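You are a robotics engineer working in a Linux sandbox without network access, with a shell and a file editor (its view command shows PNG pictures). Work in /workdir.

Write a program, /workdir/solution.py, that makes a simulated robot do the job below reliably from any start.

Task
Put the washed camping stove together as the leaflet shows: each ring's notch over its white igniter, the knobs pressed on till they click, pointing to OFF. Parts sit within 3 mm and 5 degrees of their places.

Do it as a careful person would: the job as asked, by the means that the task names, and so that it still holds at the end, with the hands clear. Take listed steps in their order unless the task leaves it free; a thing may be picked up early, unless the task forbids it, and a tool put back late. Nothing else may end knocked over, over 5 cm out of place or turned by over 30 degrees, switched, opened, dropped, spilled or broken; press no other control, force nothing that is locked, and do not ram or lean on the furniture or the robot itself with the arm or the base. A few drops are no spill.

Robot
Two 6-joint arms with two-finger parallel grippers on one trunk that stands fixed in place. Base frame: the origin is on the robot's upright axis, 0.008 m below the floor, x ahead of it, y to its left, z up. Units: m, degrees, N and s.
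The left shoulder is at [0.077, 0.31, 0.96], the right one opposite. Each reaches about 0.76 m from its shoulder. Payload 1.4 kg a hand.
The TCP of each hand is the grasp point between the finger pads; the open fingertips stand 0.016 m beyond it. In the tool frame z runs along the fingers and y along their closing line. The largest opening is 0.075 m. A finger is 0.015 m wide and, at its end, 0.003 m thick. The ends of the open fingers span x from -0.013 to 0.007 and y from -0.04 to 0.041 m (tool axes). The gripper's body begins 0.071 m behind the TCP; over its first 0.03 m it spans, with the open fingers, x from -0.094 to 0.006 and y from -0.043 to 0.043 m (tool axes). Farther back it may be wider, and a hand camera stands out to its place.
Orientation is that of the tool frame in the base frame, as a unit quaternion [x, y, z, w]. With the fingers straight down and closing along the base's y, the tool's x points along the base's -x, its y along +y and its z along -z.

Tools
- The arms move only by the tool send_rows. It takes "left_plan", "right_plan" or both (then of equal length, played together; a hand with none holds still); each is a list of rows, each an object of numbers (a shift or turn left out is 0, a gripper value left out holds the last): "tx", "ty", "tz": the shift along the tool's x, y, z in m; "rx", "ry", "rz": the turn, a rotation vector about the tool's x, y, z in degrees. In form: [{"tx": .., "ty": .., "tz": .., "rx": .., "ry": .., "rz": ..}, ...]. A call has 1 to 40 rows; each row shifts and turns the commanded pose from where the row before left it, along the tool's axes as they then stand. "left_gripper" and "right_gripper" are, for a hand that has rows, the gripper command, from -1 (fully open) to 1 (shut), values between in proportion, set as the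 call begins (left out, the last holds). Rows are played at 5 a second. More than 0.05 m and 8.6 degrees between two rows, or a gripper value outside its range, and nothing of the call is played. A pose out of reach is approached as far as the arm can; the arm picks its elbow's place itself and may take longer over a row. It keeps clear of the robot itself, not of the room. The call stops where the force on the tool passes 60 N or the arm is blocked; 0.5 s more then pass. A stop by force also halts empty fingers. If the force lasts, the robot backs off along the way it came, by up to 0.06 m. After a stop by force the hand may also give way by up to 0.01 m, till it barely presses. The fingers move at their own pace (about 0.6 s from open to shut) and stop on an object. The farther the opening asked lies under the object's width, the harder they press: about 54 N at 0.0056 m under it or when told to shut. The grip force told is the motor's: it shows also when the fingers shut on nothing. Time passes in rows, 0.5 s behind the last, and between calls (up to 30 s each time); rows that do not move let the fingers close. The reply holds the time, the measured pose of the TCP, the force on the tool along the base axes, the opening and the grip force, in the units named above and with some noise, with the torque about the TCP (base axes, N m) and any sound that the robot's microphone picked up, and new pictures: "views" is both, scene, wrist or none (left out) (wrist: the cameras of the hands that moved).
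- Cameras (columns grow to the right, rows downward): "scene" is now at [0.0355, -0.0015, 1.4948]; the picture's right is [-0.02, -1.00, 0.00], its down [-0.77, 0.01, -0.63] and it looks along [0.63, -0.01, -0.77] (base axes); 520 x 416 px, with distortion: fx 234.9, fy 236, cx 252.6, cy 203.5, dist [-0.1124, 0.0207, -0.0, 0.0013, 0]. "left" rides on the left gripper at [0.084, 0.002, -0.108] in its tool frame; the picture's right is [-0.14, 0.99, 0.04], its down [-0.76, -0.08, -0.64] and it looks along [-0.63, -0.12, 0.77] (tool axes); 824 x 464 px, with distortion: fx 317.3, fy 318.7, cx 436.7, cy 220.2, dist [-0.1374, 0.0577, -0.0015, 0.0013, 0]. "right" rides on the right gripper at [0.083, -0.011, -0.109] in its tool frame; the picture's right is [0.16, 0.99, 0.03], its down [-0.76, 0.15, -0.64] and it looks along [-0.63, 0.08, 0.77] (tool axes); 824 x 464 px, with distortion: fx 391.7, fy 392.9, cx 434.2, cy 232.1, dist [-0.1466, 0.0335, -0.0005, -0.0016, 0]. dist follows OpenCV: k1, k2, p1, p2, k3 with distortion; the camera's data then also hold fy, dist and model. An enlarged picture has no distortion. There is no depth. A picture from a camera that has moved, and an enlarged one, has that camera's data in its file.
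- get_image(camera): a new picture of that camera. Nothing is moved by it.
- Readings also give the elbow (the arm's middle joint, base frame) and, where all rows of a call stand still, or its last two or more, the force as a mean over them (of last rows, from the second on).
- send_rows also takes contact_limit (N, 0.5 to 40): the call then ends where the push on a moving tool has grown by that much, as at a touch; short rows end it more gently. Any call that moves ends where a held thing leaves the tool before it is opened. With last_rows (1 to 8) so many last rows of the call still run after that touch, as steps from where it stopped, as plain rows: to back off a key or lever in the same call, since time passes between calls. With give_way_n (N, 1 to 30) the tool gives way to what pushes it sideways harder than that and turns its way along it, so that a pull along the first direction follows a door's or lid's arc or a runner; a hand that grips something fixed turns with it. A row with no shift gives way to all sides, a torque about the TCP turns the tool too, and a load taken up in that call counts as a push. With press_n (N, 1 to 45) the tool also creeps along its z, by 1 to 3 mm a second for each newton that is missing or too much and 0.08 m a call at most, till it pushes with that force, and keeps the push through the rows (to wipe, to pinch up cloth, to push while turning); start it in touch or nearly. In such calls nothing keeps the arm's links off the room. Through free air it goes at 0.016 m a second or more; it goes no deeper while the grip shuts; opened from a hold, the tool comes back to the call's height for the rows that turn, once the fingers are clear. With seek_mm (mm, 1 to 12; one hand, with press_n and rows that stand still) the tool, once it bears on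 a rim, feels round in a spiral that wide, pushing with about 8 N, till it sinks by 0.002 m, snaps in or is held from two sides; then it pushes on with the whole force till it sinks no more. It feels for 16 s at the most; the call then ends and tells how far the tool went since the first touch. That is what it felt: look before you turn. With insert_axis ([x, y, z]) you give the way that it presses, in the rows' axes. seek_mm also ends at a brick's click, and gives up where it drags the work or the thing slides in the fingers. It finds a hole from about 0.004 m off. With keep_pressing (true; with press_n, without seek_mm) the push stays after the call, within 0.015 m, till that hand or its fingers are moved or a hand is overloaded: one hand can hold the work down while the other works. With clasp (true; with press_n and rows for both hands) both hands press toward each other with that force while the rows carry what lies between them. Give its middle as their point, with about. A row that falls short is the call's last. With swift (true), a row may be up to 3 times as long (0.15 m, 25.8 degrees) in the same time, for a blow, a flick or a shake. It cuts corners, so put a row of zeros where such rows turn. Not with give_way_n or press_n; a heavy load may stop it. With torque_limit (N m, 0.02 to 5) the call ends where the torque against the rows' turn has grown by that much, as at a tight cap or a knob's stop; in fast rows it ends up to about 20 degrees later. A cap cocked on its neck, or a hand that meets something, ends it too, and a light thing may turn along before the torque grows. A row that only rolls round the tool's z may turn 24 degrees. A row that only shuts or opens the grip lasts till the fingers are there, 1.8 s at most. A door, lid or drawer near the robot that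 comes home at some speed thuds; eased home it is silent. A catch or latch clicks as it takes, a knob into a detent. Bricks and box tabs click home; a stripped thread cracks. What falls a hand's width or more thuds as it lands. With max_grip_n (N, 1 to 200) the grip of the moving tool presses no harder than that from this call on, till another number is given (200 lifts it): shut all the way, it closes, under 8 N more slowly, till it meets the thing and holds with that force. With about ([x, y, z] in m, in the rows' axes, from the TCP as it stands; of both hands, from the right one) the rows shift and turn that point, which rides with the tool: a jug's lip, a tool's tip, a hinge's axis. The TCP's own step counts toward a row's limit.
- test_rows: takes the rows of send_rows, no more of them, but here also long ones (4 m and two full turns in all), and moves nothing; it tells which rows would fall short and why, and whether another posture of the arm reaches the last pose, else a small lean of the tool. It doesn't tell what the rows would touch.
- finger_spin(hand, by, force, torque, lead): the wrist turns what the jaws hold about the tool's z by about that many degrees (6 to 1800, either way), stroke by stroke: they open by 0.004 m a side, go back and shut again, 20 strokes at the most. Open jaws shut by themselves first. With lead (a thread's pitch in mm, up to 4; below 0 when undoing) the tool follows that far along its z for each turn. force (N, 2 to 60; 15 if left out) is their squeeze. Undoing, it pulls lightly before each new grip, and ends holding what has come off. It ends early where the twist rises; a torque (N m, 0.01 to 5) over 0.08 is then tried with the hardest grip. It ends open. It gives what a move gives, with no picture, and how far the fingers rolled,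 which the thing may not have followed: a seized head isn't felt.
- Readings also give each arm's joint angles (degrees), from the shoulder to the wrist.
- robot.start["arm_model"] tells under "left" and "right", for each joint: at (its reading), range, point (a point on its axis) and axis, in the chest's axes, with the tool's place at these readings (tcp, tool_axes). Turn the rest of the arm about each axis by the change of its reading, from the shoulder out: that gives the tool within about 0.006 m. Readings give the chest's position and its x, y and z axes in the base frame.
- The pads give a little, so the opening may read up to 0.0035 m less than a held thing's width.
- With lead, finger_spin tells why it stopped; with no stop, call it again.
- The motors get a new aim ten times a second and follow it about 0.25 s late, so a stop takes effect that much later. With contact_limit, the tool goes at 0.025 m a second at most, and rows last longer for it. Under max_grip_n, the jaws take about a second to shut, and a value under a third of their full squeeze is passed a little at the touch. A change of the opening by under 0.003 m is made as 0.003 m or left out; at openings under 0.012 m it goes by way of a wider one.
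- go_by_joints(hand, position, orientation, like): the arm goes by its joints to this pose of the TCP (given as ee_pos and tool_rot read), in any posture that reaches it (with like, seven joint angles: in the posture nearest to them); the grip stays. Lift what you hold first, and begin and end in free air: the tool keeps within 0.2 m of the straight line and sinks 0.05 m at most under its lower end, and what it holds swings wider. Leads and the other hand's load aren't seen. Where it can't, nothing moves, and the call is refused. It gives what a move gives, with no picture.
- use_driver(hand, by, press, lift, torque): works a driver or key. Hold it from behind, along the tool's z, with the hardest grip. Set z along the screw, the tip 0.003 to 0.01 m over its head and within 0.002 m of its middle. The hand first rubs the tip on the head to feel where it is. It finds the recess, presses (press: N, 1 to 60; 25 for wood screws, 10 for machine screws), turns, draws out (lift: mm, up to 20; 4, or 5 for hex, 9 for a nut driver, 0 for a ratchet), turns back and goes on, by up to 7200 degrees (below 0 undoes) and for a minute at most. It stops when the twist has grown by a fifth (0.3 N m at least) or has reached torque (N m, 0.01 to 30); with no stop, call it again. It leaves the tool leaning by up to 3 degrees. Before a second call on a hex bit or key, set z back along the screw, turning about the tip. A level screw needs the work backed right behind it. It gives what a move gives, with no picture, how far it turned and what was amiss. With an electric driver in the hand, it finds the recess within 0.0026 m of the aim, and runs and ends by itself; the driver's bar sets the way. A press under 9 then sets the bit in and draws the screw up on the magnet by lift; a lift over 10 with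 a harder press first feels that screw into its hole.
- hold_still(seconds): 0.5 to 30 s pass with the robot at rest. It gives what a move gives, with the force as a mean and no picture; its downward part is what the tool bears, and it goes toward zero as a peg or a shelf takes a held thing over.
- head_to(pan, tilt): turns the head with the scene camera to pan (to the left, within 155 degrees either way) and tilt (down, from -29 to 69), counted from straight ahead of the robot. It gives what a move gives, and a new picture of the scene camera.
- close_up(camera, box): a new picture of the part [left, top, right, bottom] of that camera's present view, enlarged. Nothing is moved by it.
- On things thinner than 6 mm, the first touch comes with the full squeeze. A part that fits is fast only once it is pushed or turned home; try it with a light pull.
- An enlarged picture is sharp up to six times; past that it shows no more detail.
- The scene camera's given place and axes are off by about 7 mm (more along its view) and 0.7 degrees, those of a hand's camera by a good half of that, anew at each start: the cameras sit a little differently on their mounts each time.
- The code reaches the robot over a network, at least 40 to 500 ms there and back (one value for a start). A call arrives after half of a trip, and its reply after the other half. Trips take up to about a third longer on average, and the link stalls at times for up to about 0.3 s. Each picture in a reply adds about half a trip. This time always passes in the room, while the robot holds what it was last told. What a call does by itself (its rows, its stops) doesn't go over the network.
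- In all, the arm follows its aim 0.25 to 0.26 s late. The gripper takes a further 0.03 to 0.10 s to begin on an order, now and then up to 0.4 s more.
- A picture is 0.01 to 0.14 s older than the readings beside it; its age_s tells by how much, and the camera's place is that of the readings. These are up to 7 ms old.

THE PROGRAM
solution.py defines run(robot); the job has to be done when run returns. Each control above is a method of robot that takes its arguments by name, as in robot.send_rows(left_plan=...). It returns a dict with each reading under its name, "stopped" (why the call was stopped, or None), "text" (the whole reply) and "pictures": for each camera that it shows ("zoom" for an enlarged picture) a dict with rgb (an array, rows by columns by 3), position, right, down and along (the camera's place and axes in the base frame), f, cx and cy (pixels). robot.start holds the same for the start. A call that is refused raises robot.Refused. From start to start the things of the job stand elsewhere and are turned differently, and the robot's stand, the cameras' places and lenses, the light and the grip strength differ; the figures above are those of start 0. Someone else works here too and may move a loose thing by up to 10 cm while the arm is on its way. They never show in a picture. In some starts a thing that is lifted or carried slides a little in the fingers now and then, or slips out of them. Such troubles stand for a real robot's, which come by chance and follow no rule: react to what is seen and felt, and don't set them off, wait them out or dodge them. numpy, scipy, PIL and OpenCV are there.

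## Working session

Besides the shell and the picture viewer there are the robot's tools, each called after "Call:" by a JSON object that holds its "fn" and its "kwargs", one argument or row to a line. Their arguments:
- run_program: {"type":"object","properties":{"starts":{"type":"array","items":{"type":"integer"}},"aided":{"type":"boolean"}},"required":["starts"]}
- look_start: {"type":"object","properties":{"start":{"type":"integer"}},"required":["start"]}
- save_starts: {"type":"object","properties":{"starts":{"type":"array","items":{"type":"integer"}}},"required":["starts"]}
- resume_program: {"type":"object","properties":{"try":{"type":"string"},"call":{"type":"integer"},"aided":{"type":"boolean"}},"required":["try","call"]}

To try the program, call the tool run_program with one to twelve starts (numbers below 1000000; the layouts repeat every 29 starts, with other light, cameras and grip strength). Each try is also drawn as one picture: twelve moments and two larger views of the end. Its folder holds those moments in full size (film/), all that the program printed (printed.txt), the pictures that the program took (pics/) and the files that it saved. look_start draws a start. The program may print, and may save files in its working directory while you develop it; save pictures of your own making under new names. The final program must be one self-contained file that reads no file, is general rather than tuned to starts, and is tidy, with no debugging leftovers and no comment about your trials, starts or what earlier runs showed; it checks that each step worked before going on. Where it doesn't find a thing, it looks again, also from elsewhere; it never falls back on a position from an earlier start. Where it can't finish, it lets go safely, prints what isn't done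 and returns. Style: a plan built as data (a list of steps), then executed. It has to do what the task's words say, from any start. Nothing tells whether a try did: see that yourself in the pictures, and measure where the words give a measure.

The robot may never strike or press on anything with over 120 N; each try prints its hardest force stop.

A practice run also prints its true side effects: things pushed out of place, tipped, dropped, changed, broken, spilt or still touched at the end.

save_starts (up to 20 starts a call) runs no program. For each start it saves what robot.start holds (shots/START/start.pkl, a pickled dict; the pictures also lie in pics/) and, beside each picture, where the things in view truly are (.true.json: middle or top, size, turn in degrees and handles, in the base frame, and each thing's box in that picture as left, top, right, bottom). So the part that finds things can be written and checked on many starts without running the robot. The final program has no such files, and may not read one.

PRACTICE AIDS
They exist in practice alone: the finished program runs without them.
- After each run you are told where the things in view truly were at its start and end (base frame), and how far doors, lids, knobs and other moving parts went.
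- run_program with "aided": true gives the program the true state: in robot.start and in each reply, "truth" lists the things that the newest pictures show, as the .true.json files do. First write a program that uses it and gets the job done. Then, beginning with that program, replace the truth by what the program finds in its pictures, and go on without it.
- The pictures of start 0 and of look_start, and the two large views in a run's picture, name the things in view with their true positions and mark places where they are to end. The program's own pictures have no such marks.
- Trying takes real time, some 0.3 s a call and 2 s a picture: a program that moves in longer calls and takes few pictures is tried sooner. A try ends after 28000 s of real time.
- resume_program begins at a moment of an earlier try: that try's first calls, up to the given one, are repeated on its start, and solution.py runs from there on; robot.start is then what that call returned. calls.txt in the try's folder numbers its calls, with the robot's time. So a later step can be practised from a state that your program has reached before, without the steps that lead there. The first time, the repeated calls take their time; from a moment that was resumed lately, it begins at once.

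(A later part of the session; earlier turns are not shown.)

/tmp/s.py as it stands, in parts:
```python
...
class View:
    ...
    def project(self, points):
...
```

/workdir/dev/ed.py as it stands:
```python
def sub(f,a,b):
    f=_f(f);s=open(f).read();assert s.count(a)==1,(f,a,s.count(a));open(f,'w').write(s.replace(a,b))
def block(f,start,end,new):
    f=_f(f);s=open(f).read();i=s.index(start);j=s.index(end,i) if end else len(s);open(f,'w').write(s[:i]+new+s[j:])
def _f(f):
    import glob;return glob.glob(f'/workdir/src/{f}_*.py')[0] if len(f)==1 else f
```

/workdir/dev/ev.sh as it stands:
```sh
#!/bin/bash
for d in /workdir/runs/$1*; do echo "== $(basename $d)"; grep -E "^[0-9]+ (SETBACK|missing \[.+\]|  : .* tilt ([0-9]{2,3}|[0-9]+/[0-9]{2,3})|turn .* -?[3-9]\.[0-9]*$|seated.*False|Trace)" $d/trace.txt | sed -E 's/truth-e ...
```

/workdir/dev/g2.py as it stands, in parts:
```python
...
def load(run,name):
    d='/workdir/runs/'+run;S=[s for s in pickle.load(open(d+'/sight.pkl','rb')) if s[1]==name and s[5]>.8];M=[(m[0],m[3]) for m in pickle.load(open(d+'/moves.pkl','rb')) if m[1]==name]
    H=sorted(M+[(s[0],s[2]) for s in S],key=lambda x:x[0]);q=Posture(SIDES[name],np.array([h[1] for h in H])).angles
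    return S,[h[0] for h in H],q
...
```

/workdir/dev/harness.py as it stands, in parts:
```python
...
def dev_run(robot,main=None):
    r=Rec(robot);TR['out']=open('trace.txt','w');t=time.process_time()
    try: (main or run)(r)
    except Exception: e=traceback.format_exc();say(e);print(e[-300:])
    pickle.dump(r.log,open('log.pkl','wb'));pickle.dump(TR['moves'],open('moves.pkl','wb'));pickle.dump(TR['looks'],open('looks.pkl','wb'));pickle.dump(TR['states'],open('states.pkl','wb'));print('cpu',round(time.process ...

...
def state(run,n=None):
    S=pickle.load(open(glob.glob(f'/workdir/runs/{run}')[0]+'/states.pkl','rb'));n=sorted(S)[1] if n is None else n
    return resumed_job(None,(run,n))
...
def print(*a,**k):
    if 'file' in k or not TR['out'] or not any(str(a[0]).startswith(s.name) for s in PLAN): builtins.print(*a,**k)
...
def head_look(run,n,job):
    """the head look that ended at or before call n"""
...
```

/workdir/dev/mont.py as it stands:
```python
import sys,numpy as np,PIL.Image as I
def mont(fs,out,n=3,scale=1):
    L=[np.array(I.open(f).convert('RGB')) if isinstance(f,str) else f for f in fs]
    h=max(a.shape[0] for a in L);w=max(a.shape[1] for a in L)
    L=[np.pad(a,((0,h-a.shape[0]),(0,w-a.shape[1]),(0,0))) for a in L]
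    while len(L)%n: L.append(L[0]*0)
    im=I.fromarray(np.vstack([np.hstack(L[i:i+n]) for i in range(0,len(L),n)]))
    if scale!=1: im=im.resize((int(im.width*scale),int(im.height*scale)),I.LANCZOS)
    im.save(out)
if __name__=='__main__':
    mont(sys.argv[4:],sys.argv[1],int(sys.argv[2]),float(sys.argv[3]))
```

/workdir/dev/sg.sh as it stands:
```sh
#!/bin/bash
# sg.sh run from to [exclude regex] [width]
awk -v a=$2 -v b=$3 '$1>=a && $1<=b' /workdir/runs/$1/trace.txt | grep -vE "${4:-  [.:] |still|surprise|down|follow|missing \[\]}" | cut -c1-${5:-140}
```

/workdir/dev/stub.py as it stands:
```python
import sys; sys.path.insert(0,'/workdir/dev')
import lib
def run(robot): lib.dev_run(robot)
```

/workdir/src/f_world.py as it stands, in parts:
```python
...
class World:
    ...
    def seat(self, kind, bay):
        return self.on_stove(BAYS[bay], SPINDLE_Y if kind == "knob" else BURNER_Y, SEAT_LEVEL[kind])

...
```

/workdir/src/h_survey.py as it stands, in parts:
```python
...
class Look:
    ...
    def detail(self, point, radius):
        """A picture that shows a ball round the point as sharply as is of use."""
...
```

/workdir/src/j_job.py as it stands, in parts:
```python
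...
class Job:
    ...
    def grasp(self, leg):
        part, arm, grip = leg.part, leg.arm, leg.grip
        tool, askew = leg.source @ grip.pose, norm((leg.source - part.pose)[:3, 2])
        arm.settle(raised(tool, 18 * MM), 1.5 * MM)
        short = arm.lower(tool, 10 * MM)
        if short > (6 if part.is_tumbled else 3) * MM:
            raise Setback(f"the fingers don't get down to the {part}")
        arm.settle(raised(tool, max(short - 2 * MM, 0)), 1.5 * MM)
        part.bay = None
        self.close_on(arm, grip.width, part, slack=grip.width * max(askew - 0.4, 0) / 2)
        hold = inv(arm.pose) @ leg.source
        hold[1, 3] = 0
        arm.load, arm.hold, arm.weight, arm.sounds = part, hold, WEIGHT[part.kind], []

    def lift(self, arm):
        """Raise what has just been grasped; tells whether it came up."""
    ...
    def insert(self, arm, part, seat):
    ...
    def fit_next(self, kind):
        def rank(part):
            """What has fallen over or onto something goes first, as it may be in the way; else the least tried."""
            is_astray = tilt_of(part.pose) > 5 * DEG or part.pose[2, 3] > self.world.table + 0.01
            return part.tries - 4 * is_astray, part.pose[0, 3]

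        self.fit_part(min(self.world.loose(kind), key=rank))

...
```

```bash
cd /workdir/dev; python - <<'E'
from ed import *
sub('j','''        arm.load, arm.hold, arm.weight, arm.sounds = part, hold, WEIGHT[part.kind], []
''','''        arm.load, arm.hold, arm.weight, arm.sounds = part, hold, WEIGHT[part.kind], []
        self.taken_at = None
''')
import pickle,sys
from lib import *
for r in ('052_start60','052_start65'): print(sorted(pickle.load(open(f'/workdir/runs/{r}/states.pkl','rb'))))
E
echo "052_start60 596" > resume.txt
cat > /workdir/solution.py <<'E'
import sys; sys.path.insert(0,'/workdir/dev')
from lib import *
import lib
def main(robot):
    j=Job(robot);j.fit_next('support');print('ok')
def run(robot): lib.dev_run(robot,main)
E
```

```text
[36, 53, 86, 141, 196, 227, 300, 355, 413, 444, 507, 548, 596, 613, 636, 715, 764, 818, 849, 912]
[36, 48, 98, 146, 199, 258, 261, 272, 329, 381, 424, 442, 454, 533, 579, 613, 672, 729, 758, 816]
```

Call:
{"fn": "resume_program", "kwargs": {
  "try": "052_start60",
  "call": 596,
  "aided": true
}}

```text
start 60: the program ran to its end; ended at 751 s after 50 calls; force stops 0; side effects: none; picture: runs/053_start60/film.png
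truly, at the start (base frame, m): medium burner ring middle [0.414, -0.067, 0.745], turned 67.0 degrees; medium burner cap middle [0.393, 0.187, 0.737], turned 2.0 degrees; pan support middle [0.442, 0.634, 0.756], turned -179.0 degrees; small burner ring middle [0.429, -0.164, 0.745], turned 171.0 degrees; small burner cap middle [0.457, -0.313, 0.737], turned 43.0 degrees; pan support middle [0.66, 0.648, 0.756], turned 26.0 degrees; large burner ring middle [0.521, -0.162, 0.745], turned 20.0 degrees; large burner cap middle [0.397, 0.303, 0.737], turned -139.0 degrees; pan support middle [0.695, -0.119, 0.756], turned -71.0 degrees; stove knob middle [0.434, 0.498, 0.745], turned -21.0 degrees; stove knob middle [0.409, 0.09, 0.745], turned -85.0 degrees; stove knob middle [0.652, -0.249, 0.745], turned 137.0 degrees; camping stove middle [0.608, 0.205, 0.772], turned -87.0 degrees
truly, at the end (base frame, m): medium burner ring middle [0.623, 0.374, 0.803], turned -87.0 degrees; medium burner cap middle [0.623, 0.373, 0.816], turned -40.0 degrees; pan support middle [0.633, 0.207, 0.812], turned -177.0 degrees; small burner ring middle [0.632, 0.207, 0.803], turned -87.0 degrees; small burner cap middle [0.632, 0.207, 0.816], turned 136.0 degrees; pan support middle [0.625, 0.374, 0.812], turned 3.0 degrees; large burner ring middle [0.642, 0.04, 0.803], turned -88.0 degrees; large burner cap middle [0.641, 0.041, 0.816], turned 134.0 degrees; pan support middle [0.641, 0.04, 0.812], turned -87.0 degrees; stove knob middle [0.434, 0.498, 0.745], turned -21.0 degrees; stove knob middle [0.409, 0.09, 0.745], turned -85.0 degrees; stove knob middle [0.652, -0.249, 0.745], turned 137.0 degrees; camping stove middle [0.608, 0.205, 0.772], turned -87.0 degrees; stove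 leaflet middle [0.902, 0.145, 0.872], turned -86.0 degrees
ok
cpu 2
```

```bash
cd /workdir; dev/sg.sh 053_start60 9 40 "still|surprise|follow|missing|stove [LR]|margin|lead|side|  : |down" 130 | head -50; echo "052_start65 424" > dev/resume.txt
```

```text
9   . R 1 lag (0.6 4.9 0.7 0.5 -0.5 0.1) F [1. 0. 1.] w 0.0204   
10   . R 1 lag (-0.0 3.5 0.1 0.5 -0.2 0.1) F [-0. -1. -0.] w 0.0081 {'right_gripper': 1.0}  
10 width 0.0081 0.008087
11   . R 4 lag (14.0 -9.0 12.5 -0.8 -3.4 -1.9) F [-3.  0. -1.] w 0.0081   
11 drag 2.352 0.004295
12   . R 1 lag (12.1 -6.1 9.9 -0.6 -2.6 -1.2) F [-2. -0. -2.] w 0.0081   
12 drag 2.356 0.007287
13   . R 1 lag (12.3 -5.5 10.0 -0.5 -2.6 -1.2) F [-2.  1. -1.] w 0.0081   
13 drag 2.31 0.01038
14   . R 1 lag (12.4 -6.0 9.8 -0.5 -2.5 -1.2) F [-3. -0. -0.] w 0.0081   
14 drag 2.571 0.01286
15   . R 1 lag (12.1 -6.0 10.8 -0.5 -2.9 -1.3) F [-5.  0. -1.] w 0.0081   
15 drag 1.819 0.01736
16   . R 1 lag (9.5 -3.6 7.0 -0.5 -1.8 -1.2) F [ 2.  1. -1.] w 0.0081   
16 drag 1.943 0.02011
17   . R 1 lag (9.2 -3.6 8.3 -0.5 -2.0 -1.1) F [-4. -1. -1.] w 0.0081   
17 drag 1.489 0.02402
18   . R 1 lag (7.3 -2.4 6.8 -0.3 -1.6 -0.6) F [-5. -1.  1.] w 0.0081   
18 drag 1.509 0.02698
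19   . R 1 lag (8.0 -2.2 6.2 -0.4 -1.6 -0.5) F [-2. -0. -1.] w 0.0081   
19 drag 1.693 0.02961
20   . R 1 lag (7.7 -2.5 7.3 -0.3 -1.8 -0.6) F [-5. -2. -0.] w 0.0081   
20 drag 1.177 0.03365
21   . R 1 lag (5.6 -2.2 5.3 -0.3 -1.2 -0.5) F [-5. -1. -0.] w 0.0081   
21 drag 1.471 0.03606
22   . R 1 lag (7.2 -2.8 6.0 -0.3 -1.5 -0.6) F [-3. -1. -0.] w 0.0081   
22 drag 1.58 0.03884
23   . R 1 lag (7.0 -1.7 6.8 -0.4 -1.6 -0.6) F [-4. -2. -0.] w 0.0081   
23 drag 0.9629 0.04307
24   . R 1 lag (0.4 -0.3 -0.2 -0.2 0.1 -0.2) F [-1.  1.  2.] w 0.0081   
25   . R 7 lag (18.4 5.1 35.2 1.3 -5.5 0.0) F [-0. -0. -3.] w 0.0081   
26   . R 4 lag (14.0 3.5 33.4 1.1 -4.7 0.1) F [ 0.  0. -2.] w 0.0081   
27   . R 3 lag (13.5 4.2 27.4 1.0 -4.2 0.1) F [-2. -0. -2.] w 0.0081   
28 hold support [sh 0.82 q 0.74 n 136] moved (-0.6 0.2 -0.2 0.3 0.3 0.1) truth-est [-0.5  0.3 -0.7] yaw 0.0 tilt 1/1.5
28 rose 0.03339
29   . R 18 lag (6.9 5.3 19.6 1.8 -3.6 -0.8) F [-0.  1. -1.] w 0.0081   
30 hold support [sh 0.85 q 0.78 n 141] moved (0.1 -0.1 -0.0 -0.0 -0.0 -0.1) truth-est [ 0.5 -0.3 -0.8] yaw -0.2 tilt 0/0.3
31   . R 2 lag (7.7 6.2 26.2 2.2 -3.4 -0.7) F [ 2.  2. -2.] w 0.0081   
32   . R 2 lag (8.2 5.9 20.7 2.1 -3.3 -0.3) F [ 4.  3. -2.] w 0.0081   
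33   . R 2 lag (8.8 6.4 19.0 1.9 -3.2 0.0) F [ 5.  3. -2.] w 0.0081   
34   . R 2 lag (11.2 4.9 19.1 1.9 -3.4 -0.3) F [-4. -3. -2.] w 0.0081   
35   . R 1 lag (11.3 5.4 19.5 1.8 -3.3 -0.3) F [-2. -2. -2.] w 0.0081   
36   . R 1 lag (11.0 5.6 19.5 1.6 -3.3 -0.4) F [-0.  0. -2.] w 0.0081   
37 hold support [sh 0.82 q 0.75 n 124] moved (0.1 0.0 0.0 0.0 0.0 0.0) truth-est [ 0.6  0.  -1.7] yaw -0.3 tilt 0/0.3
38   . R 1 lag (9.8 4.8 16.7 1.5 -3.0 -0.5) F [ 0.  1. -2.] w 0.0081   
39   . R 1 lag (10.5 4.9 21.2 1.7 -3.3 -0.5) F [-3. -1. -2.] w 0.0081   
40   . R 1 lag (10.7 5.2 18.0 1.6 -3.3 -0.6) F [-1. -0. -2.] w 0.0081   
```

```bash
cd /workdir; cp dev/stub.py solution.py
```

```text
(no output)
```

Call:
{"fn": "run_program", "kwargs": {
  "starts": [70,72,73,74,76,77,78,80,83,84,86,94],
  "aided": true
}}

```text
start 70: the program ran to its end; ended at 1051 s after 783 calls; force stops 0; side effects: none; picture: runs/054_start70/film.png
truly, at the start (base frame, m): medium burner ring middle [0.352, -0.06, 0.75], turned -8.0 degrees; medium burner cap middle [0.395, 0.139, 0.742], turned 39.0 degrees; pan support middle [0.486, 0.449, 0.761], turned -4.0 degrees; small burner ring middle [0.379, -0.203, 0.75], turned 74.0 degrees; small burner cap middle [0.353, -0.149, 0.742], turned -112.0 degrees; pan support middle [0.723, 0.455, 0.761], turned 92.0 degrees; large burner ring middle [0.431, -0.374, 0.75], turned 111.0 degrees; large burner cap middle [0.369, 0.045, 0.742], turned -83.0 degrees; pan support middle [0.585, -0.271, 0.761], turned -107.0 degrees; stove knob middle [0.607, 0.39, 0.75], turned -101.0 degrees; stove knob middle [0.325, 0.199, 0.75], turned 141.0 degrees; stove knob middle [0.43, -0.255, 0.75], turned 129.0 degrees;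 camping stove middle [0.579, 0.076, 0.777], turned -93.0 degrees
truly, at the end (base frame, m): medium burner ring middle [0.612, 0.243, 0.808], turned -93.0 degrees; medium burner cap middle [0.613, 0.243, 0.821], turned 36.0 degrees; pan support middle [0.603, 0.074, 0.817], turned -3.0 degrees; small burner ring middle [0.604, 0.075, 0.808], turned -93.0 degrees; small burner cap middle [0.603, 0.076, 0.821], turned -70.0 degrees; pan support middle [0.612, 0.242, 0.817], turned 87.0 degrees; large burner ring middle [0.595, -0.092, 0.808], turned -93.0 degrees; large burner cap middle [0.595, -0.092, 0.821], turned -55.0 degrees; pan support middle [0.593, -0.092, 0.817], turned -93.0 degrees; stove knob middle [0.483, 0.249, 0.815], turned -94.0 degrees; stove knob middle [0.474, 0.082, 0.815], turned -93.0 degrees; stove knob middle [0.465, -0.085, 0.815], turned -93.0 degrees
The stove is put together.
cpu 53

start 72: the program ran to its end; ended at 1285 s after 918 calls; force stops 0; side effects: none; picture: runs/054_start72/film.png
truly, at the start (base frame, m): medium burner ring middle [0.395, -0.05, 0.745], turned 134.0 degrees; medium burner cap middle [0.373, 0.027, 0.739], turned -62.0 degrees; pan support middle [0.391, 0.493, 0.755], turned 11.0 degrees; small burner ring middle [0.631, -0.379, 0.745], turned 0.0 degrees; small burner cap middle [0.343, 0.218, 0.739], turned -158.0 degrees; pan support middle [0.612, 0.599, 0.755], turned 162.0 degrees; large burner ring middle [0.517, -0.199, 0.745], turned 45.0 degrees; large burner cap middle [0.563, -0.314, 0.739], turned -106.0 degrees; pan support middle [0.698, -0.269, 0.755], turned 5.0 degrees; stove knob middle [0.295, 0.359, 0.745], turned -73.0 degrees; stove knob middle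 [0.354, 0.128, 0.745], turned 133.0 degrees; stove knob middle [0.455, -0.198, 0.745], turned 169.0 degrees; camping stove middle [0.555, 0.146, 0.77], turned -81.0 degrees
truly, at the end (base frame, m): medium burner ring middle [0.555, 0.299, 0.798], turned -82.0 degrees; medium burner cap middle [0.555, 0.3, 0.81], turned -69.0 degrees; pan support middle [0.578, 0.15, 0.806], turned -82.0 degrees; small burner ring middle [0.578, 0.15, 0.798], turned -81.0 degrees; small burner cap middle [0.578, 0.15, 0.81], turned 120.0 degrees; pan support middle [0.555, 0.298, 0.806], turned 98.0 degrees; large burner ring middle [0.599, 0.0, 0.798], turned -82.0 degrees; large burner cap middle [0.599, 0.0, 0.81], turned -52.0 degrees; pan support middle [0.599, 0.0, 0.806], turned 9.0 degrees; stove knob middle [0.439, 0.282, 0.804], turned -81.0 degrees; stove knob middle [0.462, 0.132, 0.804], turned -82.0 degrees; stove knob middle [0.484, -0.017, 0.804], turned -81.0 degrees
The stove is put together.
cpu 101

start 73: the program ran to its end; ended at 1024 s after 749 calls; force stops 0; side effects: none; picture: runs/054_start73/film.png
truly, at the start (base frame, m): medium burner ring middle [0.355, -0.284, 0.743], turned 77.0 degrees; medium burner cap middle [0.395, 0.226, 0.736], turned -172.0 degrees; pan support middle [0.463, 0.536, 0.753], turned 117.0 degrees; small burner ring middle [0.421, -0.394, 0.743], turned 123.0 degrees; small burner cap middle [0.339, -0.073, 0.736], turned -86.0 degrees; pan support middle [0.674, 0.5, 0.753], turned -21.0 degrees; large burner ring middle [0.417, 0.296, 0.743], turned -96.0 degrees; large burner cap middle [0.377, 0.044, 0.736], turned -114.0 degrees; pan support middle [0.611, -0.231, 0.753], turned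 174.0 degrees; stove knob middle [0.405, 0.146, 0.743], turned -26.0 degrees; stove knob middle [0.326, -0.156, 0.743], turned -132.0 degrees; stove knob middle [0.355, -0.019, 0.743], turned -75.0 degrees; camping stove middle [0.581, 0.112, 0.769], turned -95.0 degrees
truly, at the end (base frame, m): medium burner ring middle [0.619, 0.268, 0.798], turned -95.0 degrees; medium burner cap middle [0.62, 0.268, 0.811], turned 139.0 degrees; pan support middle [0.618, 0.267, 0.807], turned 85.0 degrees; small burner ring middle [0.605, 0.11, 0.798], turned -95.0 degrees; small burner cap middle [0.605, 0.11, 0.811], turned -15.0 degrees; pan support middle [0.604, 0.11, 0.807], turned -6.0 degrees; large burner ring middle [0.589, -0.048, 0.798], turned -95.0 degrees; large burner cap middle [0.59, -0.048, 0.811], turned -134.0 degrees; pan support middle [0.589, -0.049, 0.807], turned 175.0 degrees; stove knob middle [0.497, 0.279, 0.805], turned -96.0 degrees; stove knob middle [0.467, -0.037, 0.805], turned -96.0 degrees; stove knob middle [0.482, 0.121, 0.805], turned -95.0 degrees
The stove is put together.
cpu 46

start 74: the program ran to its end; ended at 998 s after 765 calls; force stops 0; side effects: none; picture: runs/054_start74/film.png
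truly, at the start (base frame, m): medium burner ring middle [0.355, -0.175, 0.751], turned -64.0 degrees; medium burner cap middle [0.31, 0.215, 0.744], turned 51.0 degrees; pan support middle [0.318, 0.528, 0.762], turned -160.0 degrees; small burner ring middle [0.317, 0.396, 0.751], turned 136.0 degrees; small burner cap middle [0.314, 0.046, 0.744], turned 114.0 degrees; pan support middle [0.498, 0.594, 0.762], turned 1.0 degrees; large burner ring middle [0.536, -0.208, 0.751], turned 80.0 degrees; large burner cap middle [0.458, -0.303, 0.744], turned -67.0 degrees; pan support middle [0.736, -0.274, 0.762], turned 9.0 degrees; stove knob middle [0.365, -0.022, 0.751], turned 28.0 degrees; stove knob middle [0.304, 0.15, 0.751], turned -134.0 degrees; stove knob middle [0.611, -0.406, 0.751], turned -85.0 degrees; camping stove middle [0.524, 0.114, 0.778], turned -81.0 degrees
truly, at the end (base frame, m): medium burner ring middle [0.523, 0.281, 0.809], turned -82.0 degrees; medium burner cap middle [0.523, 0.28, 0.822], turned 15.0 degrees; pan support middle [0.548, 0.118, 0.817], turned 98.0 degrees; small burner ring middle [0.548, 0.118, 0.809], turned -81.0 degrees; small burner cap middle [0.549, 0.118, 0.822], turned -163.0 degrees; pan support middle [0.522, 0.281, 0.817], turned 9.0 degrees; large burner ring middle [0.573, -0.045, 0.809], turned -82.0 degrees; large burner cap middle [0.573, -0.045, 0.822], turned 17.0 degrees; pan support middle [0.573, -0.046, 0.817], turned 9.0 degrees; stove knob middle [0.422, 0.098, 0.815], turned -82.0 degrees; stove knob middle [0.397, 0.262, 0.815], turned -81.0 degrees; stove knob middle [0.447, -0.065, 0.815], turned -81.0 degrees
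The stove is put together.
cpu 47

start 76: the program ran to its end; ended at 818 s after 701 calls; force stops 0; side effects: none; picture: runs/054_start76/film.png
truly, at the start (base frame, m): medium burner ring middle [0.534, -0.309, 0.76], turned -155.0 degrees; medium burner cap middle [0.342, 0.188, 0.753], turned -84.0 degrees; pan support middle [0.415, 0.482, 0.77], turned 23.0 degrees; small burner ring middle [0.347, 0.06, 0.76], turned 51.0 degrees; small burner cap middle [0.386, -0.035, 0.753], turned 128.0 degrees; pan support middle [0.685, 0.44, 0.77], turned -104.0 degrees; large burner ring middle [0.394, -0.116, 0.76], turned -172.0 degrees; large burner cap middle [0.423, -0.261, 0.753], turned 113.0 degrees; pan support middle [0.657, -0.308, 0.77], turned 24.0 degrees; stove knob middle [0.365, 0.293, 0.76], turned 153.0 degrees; stove knob middle [0.502, -0.423, 0.76], turned -51.0 degrees; stove knob middle [0.352, -0.171, 0.76], turned -168.0 degrees; camping stove middle [0.563, 0.081, 0.785], turned -87.0 degrees
truly, at the end (base frame, m): medium burner ring middle [0.577, 0.239, 0.815], turned -86.0 degrees; medium burner cap middle [0.576, 0.24, 0.827], turned -4.0 degrees; pan support middle [0.578, 0.239, 0.823], turned 3.0 degrees; small burner ring middle [0.586, 0.083, 0.815], turned -87.0 degrees; small burner cap middle [0.585, 0.083, 0.827], turned 102.0 degrees; pan support middle [0.587, 0.083, 0.823], turned -87.0 degrees; large burner ring middle [0.595, -0.074, 0.815], turned -87.0 degrees; large burner cap middle [0.596, -0.074, 0.827], turned -168.0 degrees; pan support middle [0.595, -0.073, 0.823], turned 4.0 degrees; stove knob middle [0.456, 0.232, 0.821], turned -87.0 degrees; stove knob middle [0.475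, -0.081, 0.821], turned -86.0 degrees; stove knob middle [0.465, 0.075, 0.821], turned -87.0 degrees
The stove is put together.
cpu 48

start 77: the program ran to its end; ended at 880 s after 784 calls; force stops 0; side effects: none; picture: runs/054_start77/film.png
truly, at the start (base frame, m): medium burner ring middle [0.399, -0.139, 0.761], turned 172.0 degrees; medium burner cap middle [0.371, 0.257, 0.754], turned 107.0 degrees; pan support middle [0.464, 0.495, 0.771], turned 174.0 degrees; small burner ring middle [0.421, -0.334, 0.761], turned -93.0 degrees; small burner cap middle [0.411, -0.267, 0.754], turned 152.0 degrees; pan support middle [0.692, 0.445, 0.771], turned 164.0 degrees; large burner ring middle [0.344, -0.431, 0.761], turned 3.0 degrees; large burner cap middle [0.39, 0.134, 0.754], turned 36.0 degrees; pan support middle [0.54, -0.347, 0.771], turned -168.0 degrees; stove knob middle [0.54, 0.344, 0.761], turned 51.0 degrees; stove knob middle [0.391, 0.013, 0.761], turned -133.0 degrees; stove knob middle [0.469, -0.472, 0.761], turned -16.0 degrees
truly, at the end (base frame, m): medium burner ring middle [0.617, 0.212, 0.815], turned -90.0 degrees; medium burner cap middle [0.618, 0.212, 0.827], turned 45.0 degrees; pan support middle [0.617, 0.212, 0.823], turned 88.0 degrees; small burner ring middle [0.611, 0.057, 0.815], turned -92.0 degrees; small burner cap middle [0.611, 0.057, 0.827], turned -166.0 degrees; pan support middle [0.61, 0.057, 0.823], turned 178.0 degrees; large burner ring middle [0.605, -0.097, 0.815], turned -91.0 degrees; large burner cap middle [0.604, -0.097, 0.827], turned 18.0 degrees; pan support middle [0.604, -0.098, 0.823], turned 178.0 degrees; stove knob middle [0.497, 0.217, 0.821],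 turned -92.0 degrees; stove knob middle [0.491, 0.062, 0.821], turned -92.0 degrees; stove knob middle [0.485, -0.093, 0.821], turned -92.0 degrees
The stove is put together.
cpu 55

start 78: the program ran to its end; ended at 1078 s after 807 calls; force stops 0; side effects: none; picture: runs/054_start78/film.png
truly, at the start (base frame, m): medium burner ring middle [0.349, -0.444, 0.762], turned -10.0 degrees; medium burner cap middle [0.274, -0.281, 0.755], turned 24.0 degrees; pan support middle [0.503, 0.373, 0.772], turned -167.0 degrees; small burner ring middle [0.354, -0.381, 0.762], turned 16.0 degrees; small burner cap middle [0.38, 0.207, 0.755], turned -146.0 degrees; pan support middle [0.75, 0.405, 0.772], turned 170.0 degrees; large burner ring middle [0.498, -0.471, 0.762], turned 175.0 degrees; large burner cap middle [0.349, -0.084, 0.755], turned -116.0 degrees; pan support middle [0.626, -0.399, 0.772], turned -77.0 degrees; stove knob middle [0.626, 0.324, 0.762], turned -44.0 degrees; stove knob middle [0.383, 0.129, 0.762], turned -37.0 degrees; stove knob middle [0.522, -0.312, 0.762], turned 15.0 degrees; camping stove middle [0.561, -0.012, 0.788], turned -101.0 degrees
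truly, at the end (base frame, m): medium burner ring middle [0.616, 0.142, 0.818], turned -101.0 degrees; medium burner cap middle [0.615, 0.143, 0.831], turned 158.0 degrees; pan support middle [0.584, -0.017, 0.827], turned 169.0 degrees; small burner ring middle [0.585, -0.017, 0.818], turned -101.0 degrees; small burner cap middle [0.584, -0.017, 0.831], turned -173.0 degrees; pan support middle [0.616, 0.142, 0.827], turned 169.0 degrees; large burner ring middle [0.553, -0.175, 0.818], turned -101.0 degrees; large burner cap middle [0.553, -0.176, 0.831], turned -83.0 degrees; pan support middle [0.554, -0.176, 0.827], turned -101.0 degrees; stove knob middle [0.493, 0.167, 0.825], turned -101.0 degrees; stove knob middle [0.462, 0.008, 0.825], turned -101.0 degrees; stove knob middle [0.431, -0.151, 0.825], turned -101.0 degrees
The stove is put together.
cpu 57

start 80: the program ran to its end; ended at 776 s after 715 calls; force stops 0; side effects: none; picture: runs/054_start80/film.png
truly, at the start (base frame, m): medium burner ring middle [0.527, -0.231, 0.749], turned 158.0 degrees; medium burner cap middle [0.465, -0.192, 0.742], turned -13.0 degrees; pan support middle [0.477, 0.554, 0.758], turned -121.0 degrees; small burner ring middle [0.423, -0.29, 0.749], turned -80.0 degrees; small burner cap middle [0.368, 0.279, 0.742], turned -48.0 degrees; pan support middle [0.682, 0.576, 0.758], turned 31.0 degrees; large burner ring middle [0.386, 0.026, 0.749], turned -22.0 degrees; large burner cap middle [0.362, 0.091, 0.742], turned -78.0 degrees; pan support middle [0.644, -0.258, 0.758], turned -112.0 degrees; stove knob middle [0.423, -0.068, 0.749], turned -124.0 degrees; stove knob middle [0.379, 0.188, 0.749], turned 157.0 degrees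; stove knob middle [0.373, 0.372, 0.749], turned -130.0 degrees; camping stove middle [0.566, 0.131, 0.772], turned -79.0 degrees
truly, at the end (base frame, m): medium burner ring middle [0.56, 0.275, 0.799], turned -79.0 degrees; medium burner cap middle [0.56, 0.275, 0.81], turned 57.0 degrees; pan support middle [0.561, 0.275, 0.806], turned -169.0 degrees; small burner ring middle [0.587, 0.135, 0.799], turned -78.0 degrees; small burner cap middle [0.587, 0.135, 0.81], turned -98.0 degrees; pan support middle [0.587, 0.135, 0.806], turned 11.0 degrees; large burner ring middle [0.614, -0.007, 0.799], turned -78.0 degrees; large burner cap middle [0.613, -0.007, 0.81], turned -83.0 degrees; pan support middle [0.614, -0.006, 0.806], turned -79.0 degrees; stove knob middle [0.505, -0.027, 0.805], turned -79.0 degrees; stove knob middle [0.478, 0.114, 0.805], turned -79.0 degrees; stove knob middle [0.452, 0.255, 0.805], turned -79.0 degrees
The stove is put together.
cpu 45

start 83: the program ran to its end; ended at 913 s after 818 calls; force stops 0; side effects: none; picture: runs/054_start83/film.png
truly, at the start (base frame, m): medium burner ring middle [0.304, 0.278, 0.751], turned 107.0 degrees; medium burner cap middle [0.371, -0.15, 0.744], turned 135.0 degrees; pan support middle [0.385, 0.615, 0.761], turned 179.0 degrees; small burner ring middle [0.347, -0.003, 0.751], turned 39.0 degrees; small burner cap middle [0.3, 0.374, 0.744], turned -79.0 degrees; pan support middle [0.639, 0.578, 0.761], turned 98.0 degrees; large burner ring middle [0.438, -0.302, 0.751], turned 88.0 degrees; large burner cap middle [0.328, 0.081, 0.744], turned -45.0 degrees; pan support middle [0.648, -0.145, 0.761], turned -27.0 degrees; stove knob middle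 [0.298, 0.434, 0.751], turned 113.0 degrees; stove knob middle [0.319, -0.109, 0.751], turned 71.0 degrees; stove knob middle [0.457, -0.081, 0.751], turned 104.0 degrees; camping stove middle [0.529, 0.23, 0.776], turned -86.0 degrees
truly, at the end (base frame, m): medium burner ring middle [0.542, 0.389, 0.806], turned -86.0 degrees; medium burner cap middle [0.543, 0.389, 0.818], turned -161.0 degrees; pan support middle [0.542, 0.389, 0.814], turned 94.0 degrees; small burner ring middle [0.552, 0.231, 0.806], turned -86.0 degrees; small burner cap middle [0.551, 0.231, 0.818], turned -13.0 degrees; pan support middle [0.553, 0.232, 0.814], turned 94.0 degrees; large burner ring middle [0.563, 0.073, 0.806], turned -85.0 degrees; large burner cap middle [0.562, 0.072, 0.818], turned -101.0 degrees; pan support middle [0.564, 0.073, 0.814], turned 4.0 degrees; stove knob middle [0.419, 0.381, 0.812], turned -87.0 degrees; stove knob middle [0.441, 0.064, 0.812], turned -87.0 degrees; stove knob middle [0.43, 0.223, 0.812], turned -87.0 degrees
The stove is put together.
cpu 62

start 84: the program ran to its end; ended at 1373 s after 1113 calls; force stops 0; side effects: none; picture: runs/054_start84/film.png
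truly, at the start (base frame, m): medium burner ring middle [0.421, 0.028, 0.744], turned 84.0 degrees; medium burner cap middle [0.582, -0.278, 0.737], turned 3.0 degrees; pan support middle [0.412, 0.574, 0.754], turned 164.0 degrees; small burner ring middle [0.441, -0.036, 0.744], turned 79.0 degrees; small burner cap middle [0.405, 0.325, 0.737], turned -161.0 degrees; pan support middle [0.641, 0.615, 0.754], turned -14.0 degrees; large burner ring middle [0.458, -0.171, 0.744], turned 75.0 degrees; large burner cap middle [0.429, 0.119, 0.737], turned -91.0 degrees; pan support middle [0.762, -0.124, 0.754], turned 106.0 degrees; stove knob middle [0.409, 0.38, 0.744], turned -117.0 degrees; stove knob middle [0.447, 0.227, 0.744], turned 169.0 degrees; stove knob middle [0.569, -0.154, 0.744], turned 88.0 degrees; camping stove middle [0.63, 0.214, 0.769], turned -85.0 degrees
truly, at the end (base frame, m): medium burner cap middle [0.638, 0.371, 0.81], turned 84.0 degrees; pan support middle [0.653, 0.216, 0.806], turned -175.0 degrees; small burner cap middle [0.652, 0.217, 0.81], turned 114.0 degrees; pan support middle [0.639, 0.371, 0.806], turned 5.0 degrees; large burner ring middle [0.667, 0.061, 0.798], turned -89.0 degrees; large burner cap middle [0.662, 0.058, 0.816], turned -159.0 degrees; pan support middle [0.735, -0.124, 0.754], turned 102.0 degrees; stove knob middle [0.409, 0.38, 0.744], turned -117.0 degrees; stove knob middle [0.447, 0.227, 0.744], turned 169.0 degrees; stove knob middle [0.569, -0.154, 0.744], turned 88.0 degrees
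Not done: seat the rings with their notches over the igniters; put the caps on the rings; set the pan supports into the wells; press the knobs on, pointing to OFF
cpu 285

start 86: the program ran to its end; ended at 705 s after 681 calls; force stops 0; side effects: none; picture: runs/054_start86/film.png
truly, at the start (base frame, m): medium burner ring middle [0.35, 0.153, 0.748], turned 146.0 degrees; medium burner cap middle [0.333, -0.001, 0.741], turned -151.0 degrees; pan support middle [0.449, 0.521, 0.758], turned 115.0 degrees; small burner ring middle [0.484, -0.212, 0.748], turned -57.0 degrees; small burner cap middle [0.34, 0.251, 0.741], turned -87.0 degrees; pan support middle [0.644, 0.476, 0.758], turned -31.0 degrees; large burner ring middle [0.514, -0.373, 0.748], turned -21.0 degrees; large burner cap middle [0.373, -0.145, 0.741], turned -57.0 degrees; pan support middle [0.651, -0.335, 0.758], turned 172.0 degrees; stove knob middle [0.525, 0.412, 0.748], turned 180.0 degrees; stove knob middle [0.335, 0.069, 0.748], turned -149.0 degrees; stove knob middle [0.355, -0.374, 0.748], turned -34.0 degrees; camping stove middle [0.56, 0.071, 0.774], turned -88.0 degrees
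truly, at the end (base frame, m): medium burner ring middle [0.579, 0.229, 0.803], turned -89.0 degrees; medium burner cap middle [0.579, 0.229, 0.815], turned -164.0 degrees; pan support middle [0.578, 0.229, 0.811], turned 92.0 degrees; small burner ring middle [0.584, 0.072, 0.803], turned -88.0 degrees; small burner cap middle [0.584, 0.072, 0.815], turned -26.0 degrees; pan support middle [0.583, 0.072, 0.811], turned 2.0 degrees; large burner ring middle [0.587, -0.086, 0.803], turned -88.0 degrees; large burner cap middle [0.588, -0.085, 0.815], turned -11.0 degrees; pan support middle [0.587, -0.086, 0.811], turned -178.0 degrees; stove knob middle [0.456, 0.225, 0.809], turned -88.0 degrees; stove knob middle [0.461, 0.068, 0.809], turned -88.0 degrees; stove knob middle [0.466, -0.089, 0.809], turned -88.0 degrees
The stove is put together.
cpu 40

start 94: the program ran to its end; ended at 870 s after 759 calls; force stops 0; side effects: none; picture: runs/054_start94/film.png
truly, at the start (base frame, m): medium burner ring middle [0.474, -0.177, 0.744], turned -82.0 degrees; medium burner cap middle [0.393, 0.1, 0.736], turned -90.0 degrees; pan support middle [0.44, 0.554, 0.754], turned -70.0 degrees; small burner ring middle [0.341, 0.378, 0.744], turned -124.0 degrees; small burner cap middle [0.438, -0.091, 0.736], turned -174.0 degrees; pan support middle [0.614, 0.503, 0.754], turned -18.0 degrees; large burner ring middle [0.356, 0.198, 0.744], turned 22.0 degrees; large burner cap middle [0.352, 0.295, 0.736], turned -99.0 degrees; pan support middle [0.712, -0.181, 0.754], turned 128.0 degrees; stove knob middle [0.414, -0.152, 0.744], turned -111.0 degrees; stove knob middle [0.54, -0.381, 0.744], turned 143.0 degrees; stove knob middle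 [0.397, -0.001, 0.744], turned 37.0 degrees; camping stove middle [0.593, 0.154, 0.77], turned -82.0 degrees
truly, at the end (base frame, m): medium burner ring middle [0.594, 0.321, 0.801], turned -82.0 degrees; medium burner cap middle [0.593, 0.321, 0.814], turned -112.0 degrees; pan support middle [0.593, 0.322, 0.81], turned -82.0 degrees; small burner ring middle [0.618, 0.157, 0.801], turned -82.0 degrees; small burner cap middle [0.618, 0.157, 0.814], turned -151.0 degrees; pan support middle [0.616, 0.157, 0.81], turned 8.0 degrees; large burner ring middle [0.641, -0.006, 0.801], turned -82.0 degrees; large burner cap middle [0.642, -0.006, 0.814], turned -136.0 degrees; pan support middle [0.641, -0.006, 0.81], turned 98.0 degrees; stove knob middle [0.49, 0.139, 0.808], turned -82.0 degrees; stove knob middle [0.514, -0.025, 0.808], turned -82.0 degrees; stove knob middle [0.467, 0.303, 0.808], turned -82.0 degrees
The stove is put together.
cpu 50
```

```bash
cd /workdir; dev/ev.sh 054 130 16
```

```text
== 054_start70
191 the large ring is not where it was
321 the right arm : the held thing left the tool
== 054_start72
100 the large ring is not where it was
127 the right arm : the held thing left the tool
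143 : small ring [ 0.42 -0.06 0.75] [-1.6 1.8 -0.5] tilt 180/178.9
163 the right arm : the held thing left the tool
179 : small ring [ 0.41 -0.06 0.75] [0.3 3.2 4.3] tilt 180/179.1
205 the right arm : the held thing left the tool
221 : small ring [ 0.43 -0.06 0.75] [-1.2 1.5 -0.6] tilt 180/179.0
236 something holds the right hand back
252 : small ring [ 0.43 -0.06 0.75] [-1. 1.4 -0.4] tilt 180/178.9
== 054_start73
475 the support is not where it was
== 054_start74
== 054_start76
== 054_start77
415 the support does not go into its place
545 the support is not where it was
== 054_start78
270 the medium cap is not where it was
== 054_start80
== 054_start83
175 the right arm : the held thing left the tool
223 the large ring is not where it was
== 054_start84
264 the large ring is not where it was
667 the support has slid too far in the fingers
690 missing ['large cap', 'large ring']
755 the large ring is not where it was
775 missing ['large cap', 'large ring']
838 the large ring is not where it was
860 missing ['large cap', 'large ring']
== 054_start86
== 054_start94
```

```bash
cd /workdir; dev/sg.sh 054_start84 625 780 "  \. |still (knob|supp)|surprise|follow|missing \[\]|stove [LR]|margin|  : (knob|supp|small|medium)|down|lead .*q 0.[012]" 150 | head -70
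```

```text
626 hold support [sh 0.80 q 0.72 n 118] moved (0.1 0.0 -0.1 -0.0 0.0 -0.0) truth-est [-0.6 -0.3 -0.6] yaw -0.0 tilt 0/0.3
634 hold support [sh 0.80 q 0.72 n 117] moved (-0.1 -0.1 -0.1 -0.1 0.1 0.0) truth-est [-0.1 -0.2 -0.6] yaw -0.2 tilt 0/0.2
634 foot 0.001043 (0.1 0.6 0.8 0.0 -0.2 0.2)
640 spot support [sh 0.80 q 0.74 n 99] moved (3.4 1.0 -1.0 -0.2 0.1 0.1) truth-est [-3.4 -0.6  0.2] yaw -0.1 tilt 0/0.2
640 seated support (3.4 1.0 -1.0 -0.2 0.1 0.1) True
642 turn medium ring -0
647 still small cap [sh 1.00 q 0.90 n 21] (-0.2 0.9 -0.0 -0.0 0.0 -0.0)
648 still medium cap [sh 0.79 q 0.68 n 34] (0.1 0.8 -0.1 -0.1 0.1 -0.0)
648 still large cap [sh 0.98 q 0.91 n 34] (0.9 0.8 -0.0 -0.0 0.0 0.0)
648   : large cap [0.68 0.06 0.8 ] 2 truth-est [ 0.9  0.6 -0.9] yaw 0.0 tilt 0/0.0
648   : large ring [0.68 0.06 0.78] 2 truth-est [ 0.9  0.6 -0.7] yaw 0.0 tilt 0/0.0
648 leg support 2 right lean 55 w 7.5 open 20 head -0 from [ 0.78 -0.12] to [0.68 0.06] last True
651 spot support [sh 0.97 q 0.93 n 165] moved (-1.9 0.2 1.5 0.2 0.1 0.0) truth-est [ 0.9  0.9 -1. ] yaw 0.5 tilt 0/0.1
653 spot support [sh 0.96 q 0.91 n 174] moved (-3.1 -0.6 2.0 -0.0 -0.2 0.1) truth-est [ 4.   1.5 -3.1] yaw 0.4 tilt 0/0.3
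661 width 0.0077 0.00751
665 hold support [sh 0.72 q 0.67 n 87] moved (-9.8 -2.8 -12.2 -3.5 12.3 0.2) truth-est [ 3.9  0.2 -2.1] yaw 0.3 tilt 14/12.8
665 rose 0.02695
667 hold support [sh 0.84 q 0.81 n 121] moved (-34.5 -1.6 -27.4 -2.8 37.8 1.4) truth-est [0.3 2.  0.4] yaw 0.2 tilt 34/33.5
667 SETBACK the support has slid too far in the fingers
679 still small cap [sh 1.00 q 0.90 n 20] (-0.2 0.9 -0.0 -0.0 0.0 -0.0)
680 still medium cap [sh 0.79 q 0.69 n 34] (0.1 0.8 -0.1 -0.1 0.1 -0.0)
681 still large cap [sh 0.34 q 0.26 n 18] (1.6 -2.9 0.0 0.0 -0.0 0.0)
682 lead support [ 0.75 -0.12  0.73] [sh 0.91 q 0.88 n 175]
687 lead large cap [0.68 0.06 0.8 ] [sh 0.50 q 0.41 n 32]
687 lead large cap [0.68 0.06 0.8 ] [sh 0.50 q 0.41 n 32]
687 still large ring [sh 0.44 q 0.34 n 57] (-0.5 -0.6 -0.0 -0.0 -0.0 -4.1)
690 lead large ring [0.68 0.06 0.78] [sh 0.44 q 0.34 n 57]
690 missing ['large cap', 'large ring']
700 lead large cap [0.76 0.45 0.73] [sh 0.60 q 0.37 n 6]
701 lead large cap [0.68 0.06 0.8 ] [sh 0.39 q 0.33 n 26]
701 lead large cap [0.76 0.45 0.73] [sh 0.58 q 0.32 n 11]
701 lead large cap [0.68 0.06 0.8 ] [sh 0.44 q 0.36 n 29]
702 lead large ring [0.68 0.06 0.78] [sh 0.45 q 0.35 n 60]
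702 lead large ring [0.78 0.27 0.73] [sh 0.60 q 0.37 n 10]
702 lead large ring [0.68 0.06 0.78] [sh 0.42 q 0.32 n 56]
713 lead large cap [0.68 0.06 0.8 ] [sh 0.50 q 0.39 n 33]
714 lead large cap [0.68 0.06 0.8 ] [sh 0.47 q 0.38 n 31]
715 lead large ring [0.68 0.06 0.78] [sh 0.48 q 0.35 n 63]
715 lead large ring [0.68 0.06 0.78] [sh 0.48 q 0.34 n 63]
726 lead large cap [0.68 0.06 0.8 ] [sh 0.40 q 0.34 n 26]
726 lead large cap [0.68 0.06 0.8 ] [sh 0.48 q 0.39 n 32]
727 lead large ring [0.68 0.06 0.78] [sh 0.45 q 0.32 n 57]
740 lead large cap [0.68 0.06 0.8 ] [sh 0.48 q 0.39 n 32]
741 lead large cap [0.68 0.06 0.8 ] [sh 0.37 q 0.30 n 25]
743 lead large ring [0.68 0.06 0.78] [sh 0.48 q 0.36 n 66]
744 lead large ring [0.68 0.06 0.78] [sh 0.47 q 0.36 n 65]
749 news [ 0.45 -0.63  0.73] [0.35]
750 fallen large cap [ 0.45 -0.63  0.73] 1.16:0.78/67/90
750 news [ 0.29 -0.33  0.73] [0.35]
751 fallen large cap [ 0.29 -0.33  0.73] 1.24:0.86/70/90
751 news [ 0.31 -0.4   0.73] [0.35]
751 fallen large cap [ 0.31 -0.4   0.73] 1.37:0.96/80/90
751 news [ 0.42 -0.51  0.73] [0.31]
751 fallen large cap [ 0.42 -0.51  0.73] 1.37:0.96/81/90
751 news [ 0.44 -0.62  0.74] [0.37]
751 fallen large ring [ 0.44 -0.62  0.73] 1.08:0.63/56/90
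751 news [ 0.28 -0.33  0.74] [0.36]
751 fallen large ring [ 0.28 -0.33  0.73] 0.00:0.00/0/0
751 news [ 0.31 -0.4   0.74] [0.35]
751 fallen large ring [ 0.31 -0.4   0.73] 1.22:0.75/62/90
751 news [ 0.27 -0.18  0.74] [0.32]
752 fallen large ring [ 0.27 -0.18  0.73] 1.26:0.79/60/90
752 leg large ring 2 left lean 35 w 54.1 open 66 head 180 from [ 0.27 -0.2 ] to [0.45 0.02] last False
755 spot large ring [sh 0.28 q 0.14 n 28] moved (11.8 -0.7 1.7 -2.8 1.0 4.7) truth-est [387.  253.9  38.2] yaw -147.2 tilt 0/92.8
755 SETBACK the large ring is not where it was
765 still small cap [sh 1.00 q 0.91 n 20] (-0.1 0.9 -0.0 -0.0 0.0 -0.0)
766 still medium cap [sh 0.70 q 0.61 n 31] (0.3 0.9 -0.0 -0.1 0.1 -0.0)
772 lead large cap [0.68 0.06 0.8 ] [sh 0.46 q 0.38 n 30]
775 lead large ring [0.68 0.06 0.78] [sh 0.46 q 0.35 n 61]
775 lead large ring [0.68 0.06 0.78] [sh 0.43 q 0.32 n 57]
```

```bash
cd /workdir/dev; cat > q2.py <<'E'
from lib import *
import lib
from mont import mont
j=state('054_start84',690);w=j.world;k=head_look('054_start84',690,j)
print([ (t['name'],t['centre'],t['tilt']) for t in k.truth if 'large' in t['name']])
s=w.seat('cap',2);v=k.detail(s[:3,3],.045);c=v.project(s[:3,3]).astype(int)
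im=v.rgb[max(c[1]-110,0):c[1]+110,max(c[0]-140,0):c[0]+140]
k2=head_look('054_start84',648,j);v2=k2.detail(s[:3,3],.045);c=v2.project(s[:3,3]).astype(int)
mont([cv2.resize(im,None,fx=2,fy=2),'/workdir/runs/054_start84/o665_hold.jpg','/workdir/runs/054_start84/o667_hold.jpg'],'/tmp/m.png',2,.7)
E
python q2.py; cd ..; dev/sg.sh 054_start84 660 676 "still|surprise|follow|missing \[\]|margin|  : |lead" 150
```

```text
[('large burner ring', [0.667, 0.061, 0.798], 0), ('large burner cap', [0.662, 0.058, 0.816], 11)]
660   . R 2 lag (1.2 -3.5 -2.1 0.1 0.0 -0.1) F [-3.  0.  0.] w 0.0198   
660 down (0.0 0.3 -1.6 -0.1 -0.5 0.4) 0.002058
661   . R 1 lag (0.8 -3.9 -2.6 0.0 0.1 -0.1) F [-3. -1. -0.] w 0.0077 {'right_gripper': 1.0}  
661 width 0.0077 0.00751
662   . R 8 lag (25.8 6.5 51.7 1.9 -7.9 -0.0) F [-5. -2. -2.] w 0.0077   
663   . R 4 lag (29.9 7.5 63.7 2.3 -9.6 -0.1) F [ 1. -0. -5.] w 0.0077   
664   . R 3 lag (32.4 8.1 68.5 2.6 -10.9 -0.0) F [ 5.  1. -7.] w 0.0077   
665 hold support [sh 0.72 q 0.67 n 87] moved (-9.8 -2.8 -12.2 -3.5 12.3 0.2) truth-est [ 3.9  0.2 -2.1] yaw 0.3 tilt 14/12.8
665 rose 0.02695
666   . R 20 lag (8.9 7.9 34.8 4.0 -4.8 -0.6) F [ 6.  3. -5.] w 0.0077   
667 stove R [sh 0.00 q 0.00 n 0] (0.0 -0.0 0.0 0.0 0.0 0.0)
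667 hold support [sh 0.84 q 0.81 n 121] moved (-34.5 -1.6 -27.4 -2.8 37.8 1.4) truth-est [0.3 2.  0.4] yaw 0.2 tilt 34/33.5
667 SETBACK the support has slid too far in the fingers
668   . R 7 lag (11.9 9.4 63.8 5.8 -7.5 -0.7) F [ 4.  2. -5.] w 0.0077   
669   . R 18 lag (6.5 -3.8 1.4 0.0 -1.3 -0.2) F [-1.  1. -1.] w 0.0077   
670 stove R [sh 0.75 q 0.59 n 30] (-1.6 -0.1 0.2 0.2 0.3 0.6)
671   . R 1 lag (0.8 -3.0 -0.4 0.0 -0.1 -0.2) F [ 4.  2. -1.] w 0.0077   
672   . R 1 lag (0.7 -1.9 0.1 0.0 -0.1 -0.2) F [ 0.  0. -0.] w 0.0158 {'right_gripper': 0.5813333333333334}  
673   . R 6 lag (1.4 -0.8 7.7 0.2 -0.6 0.1) F [ 0. -1. -0.] w 0.0158   
674   . R 45 lag (-55.0 24.7 17.0 4.2 1.8 -8.6) F [ 0. -1.  0.] w 0.0158   
675   . R 45 lag (-2.0 0.1 1.7 -0.1 0.1 -0.2) F [1. 0. 0.] w 0.0158   
```

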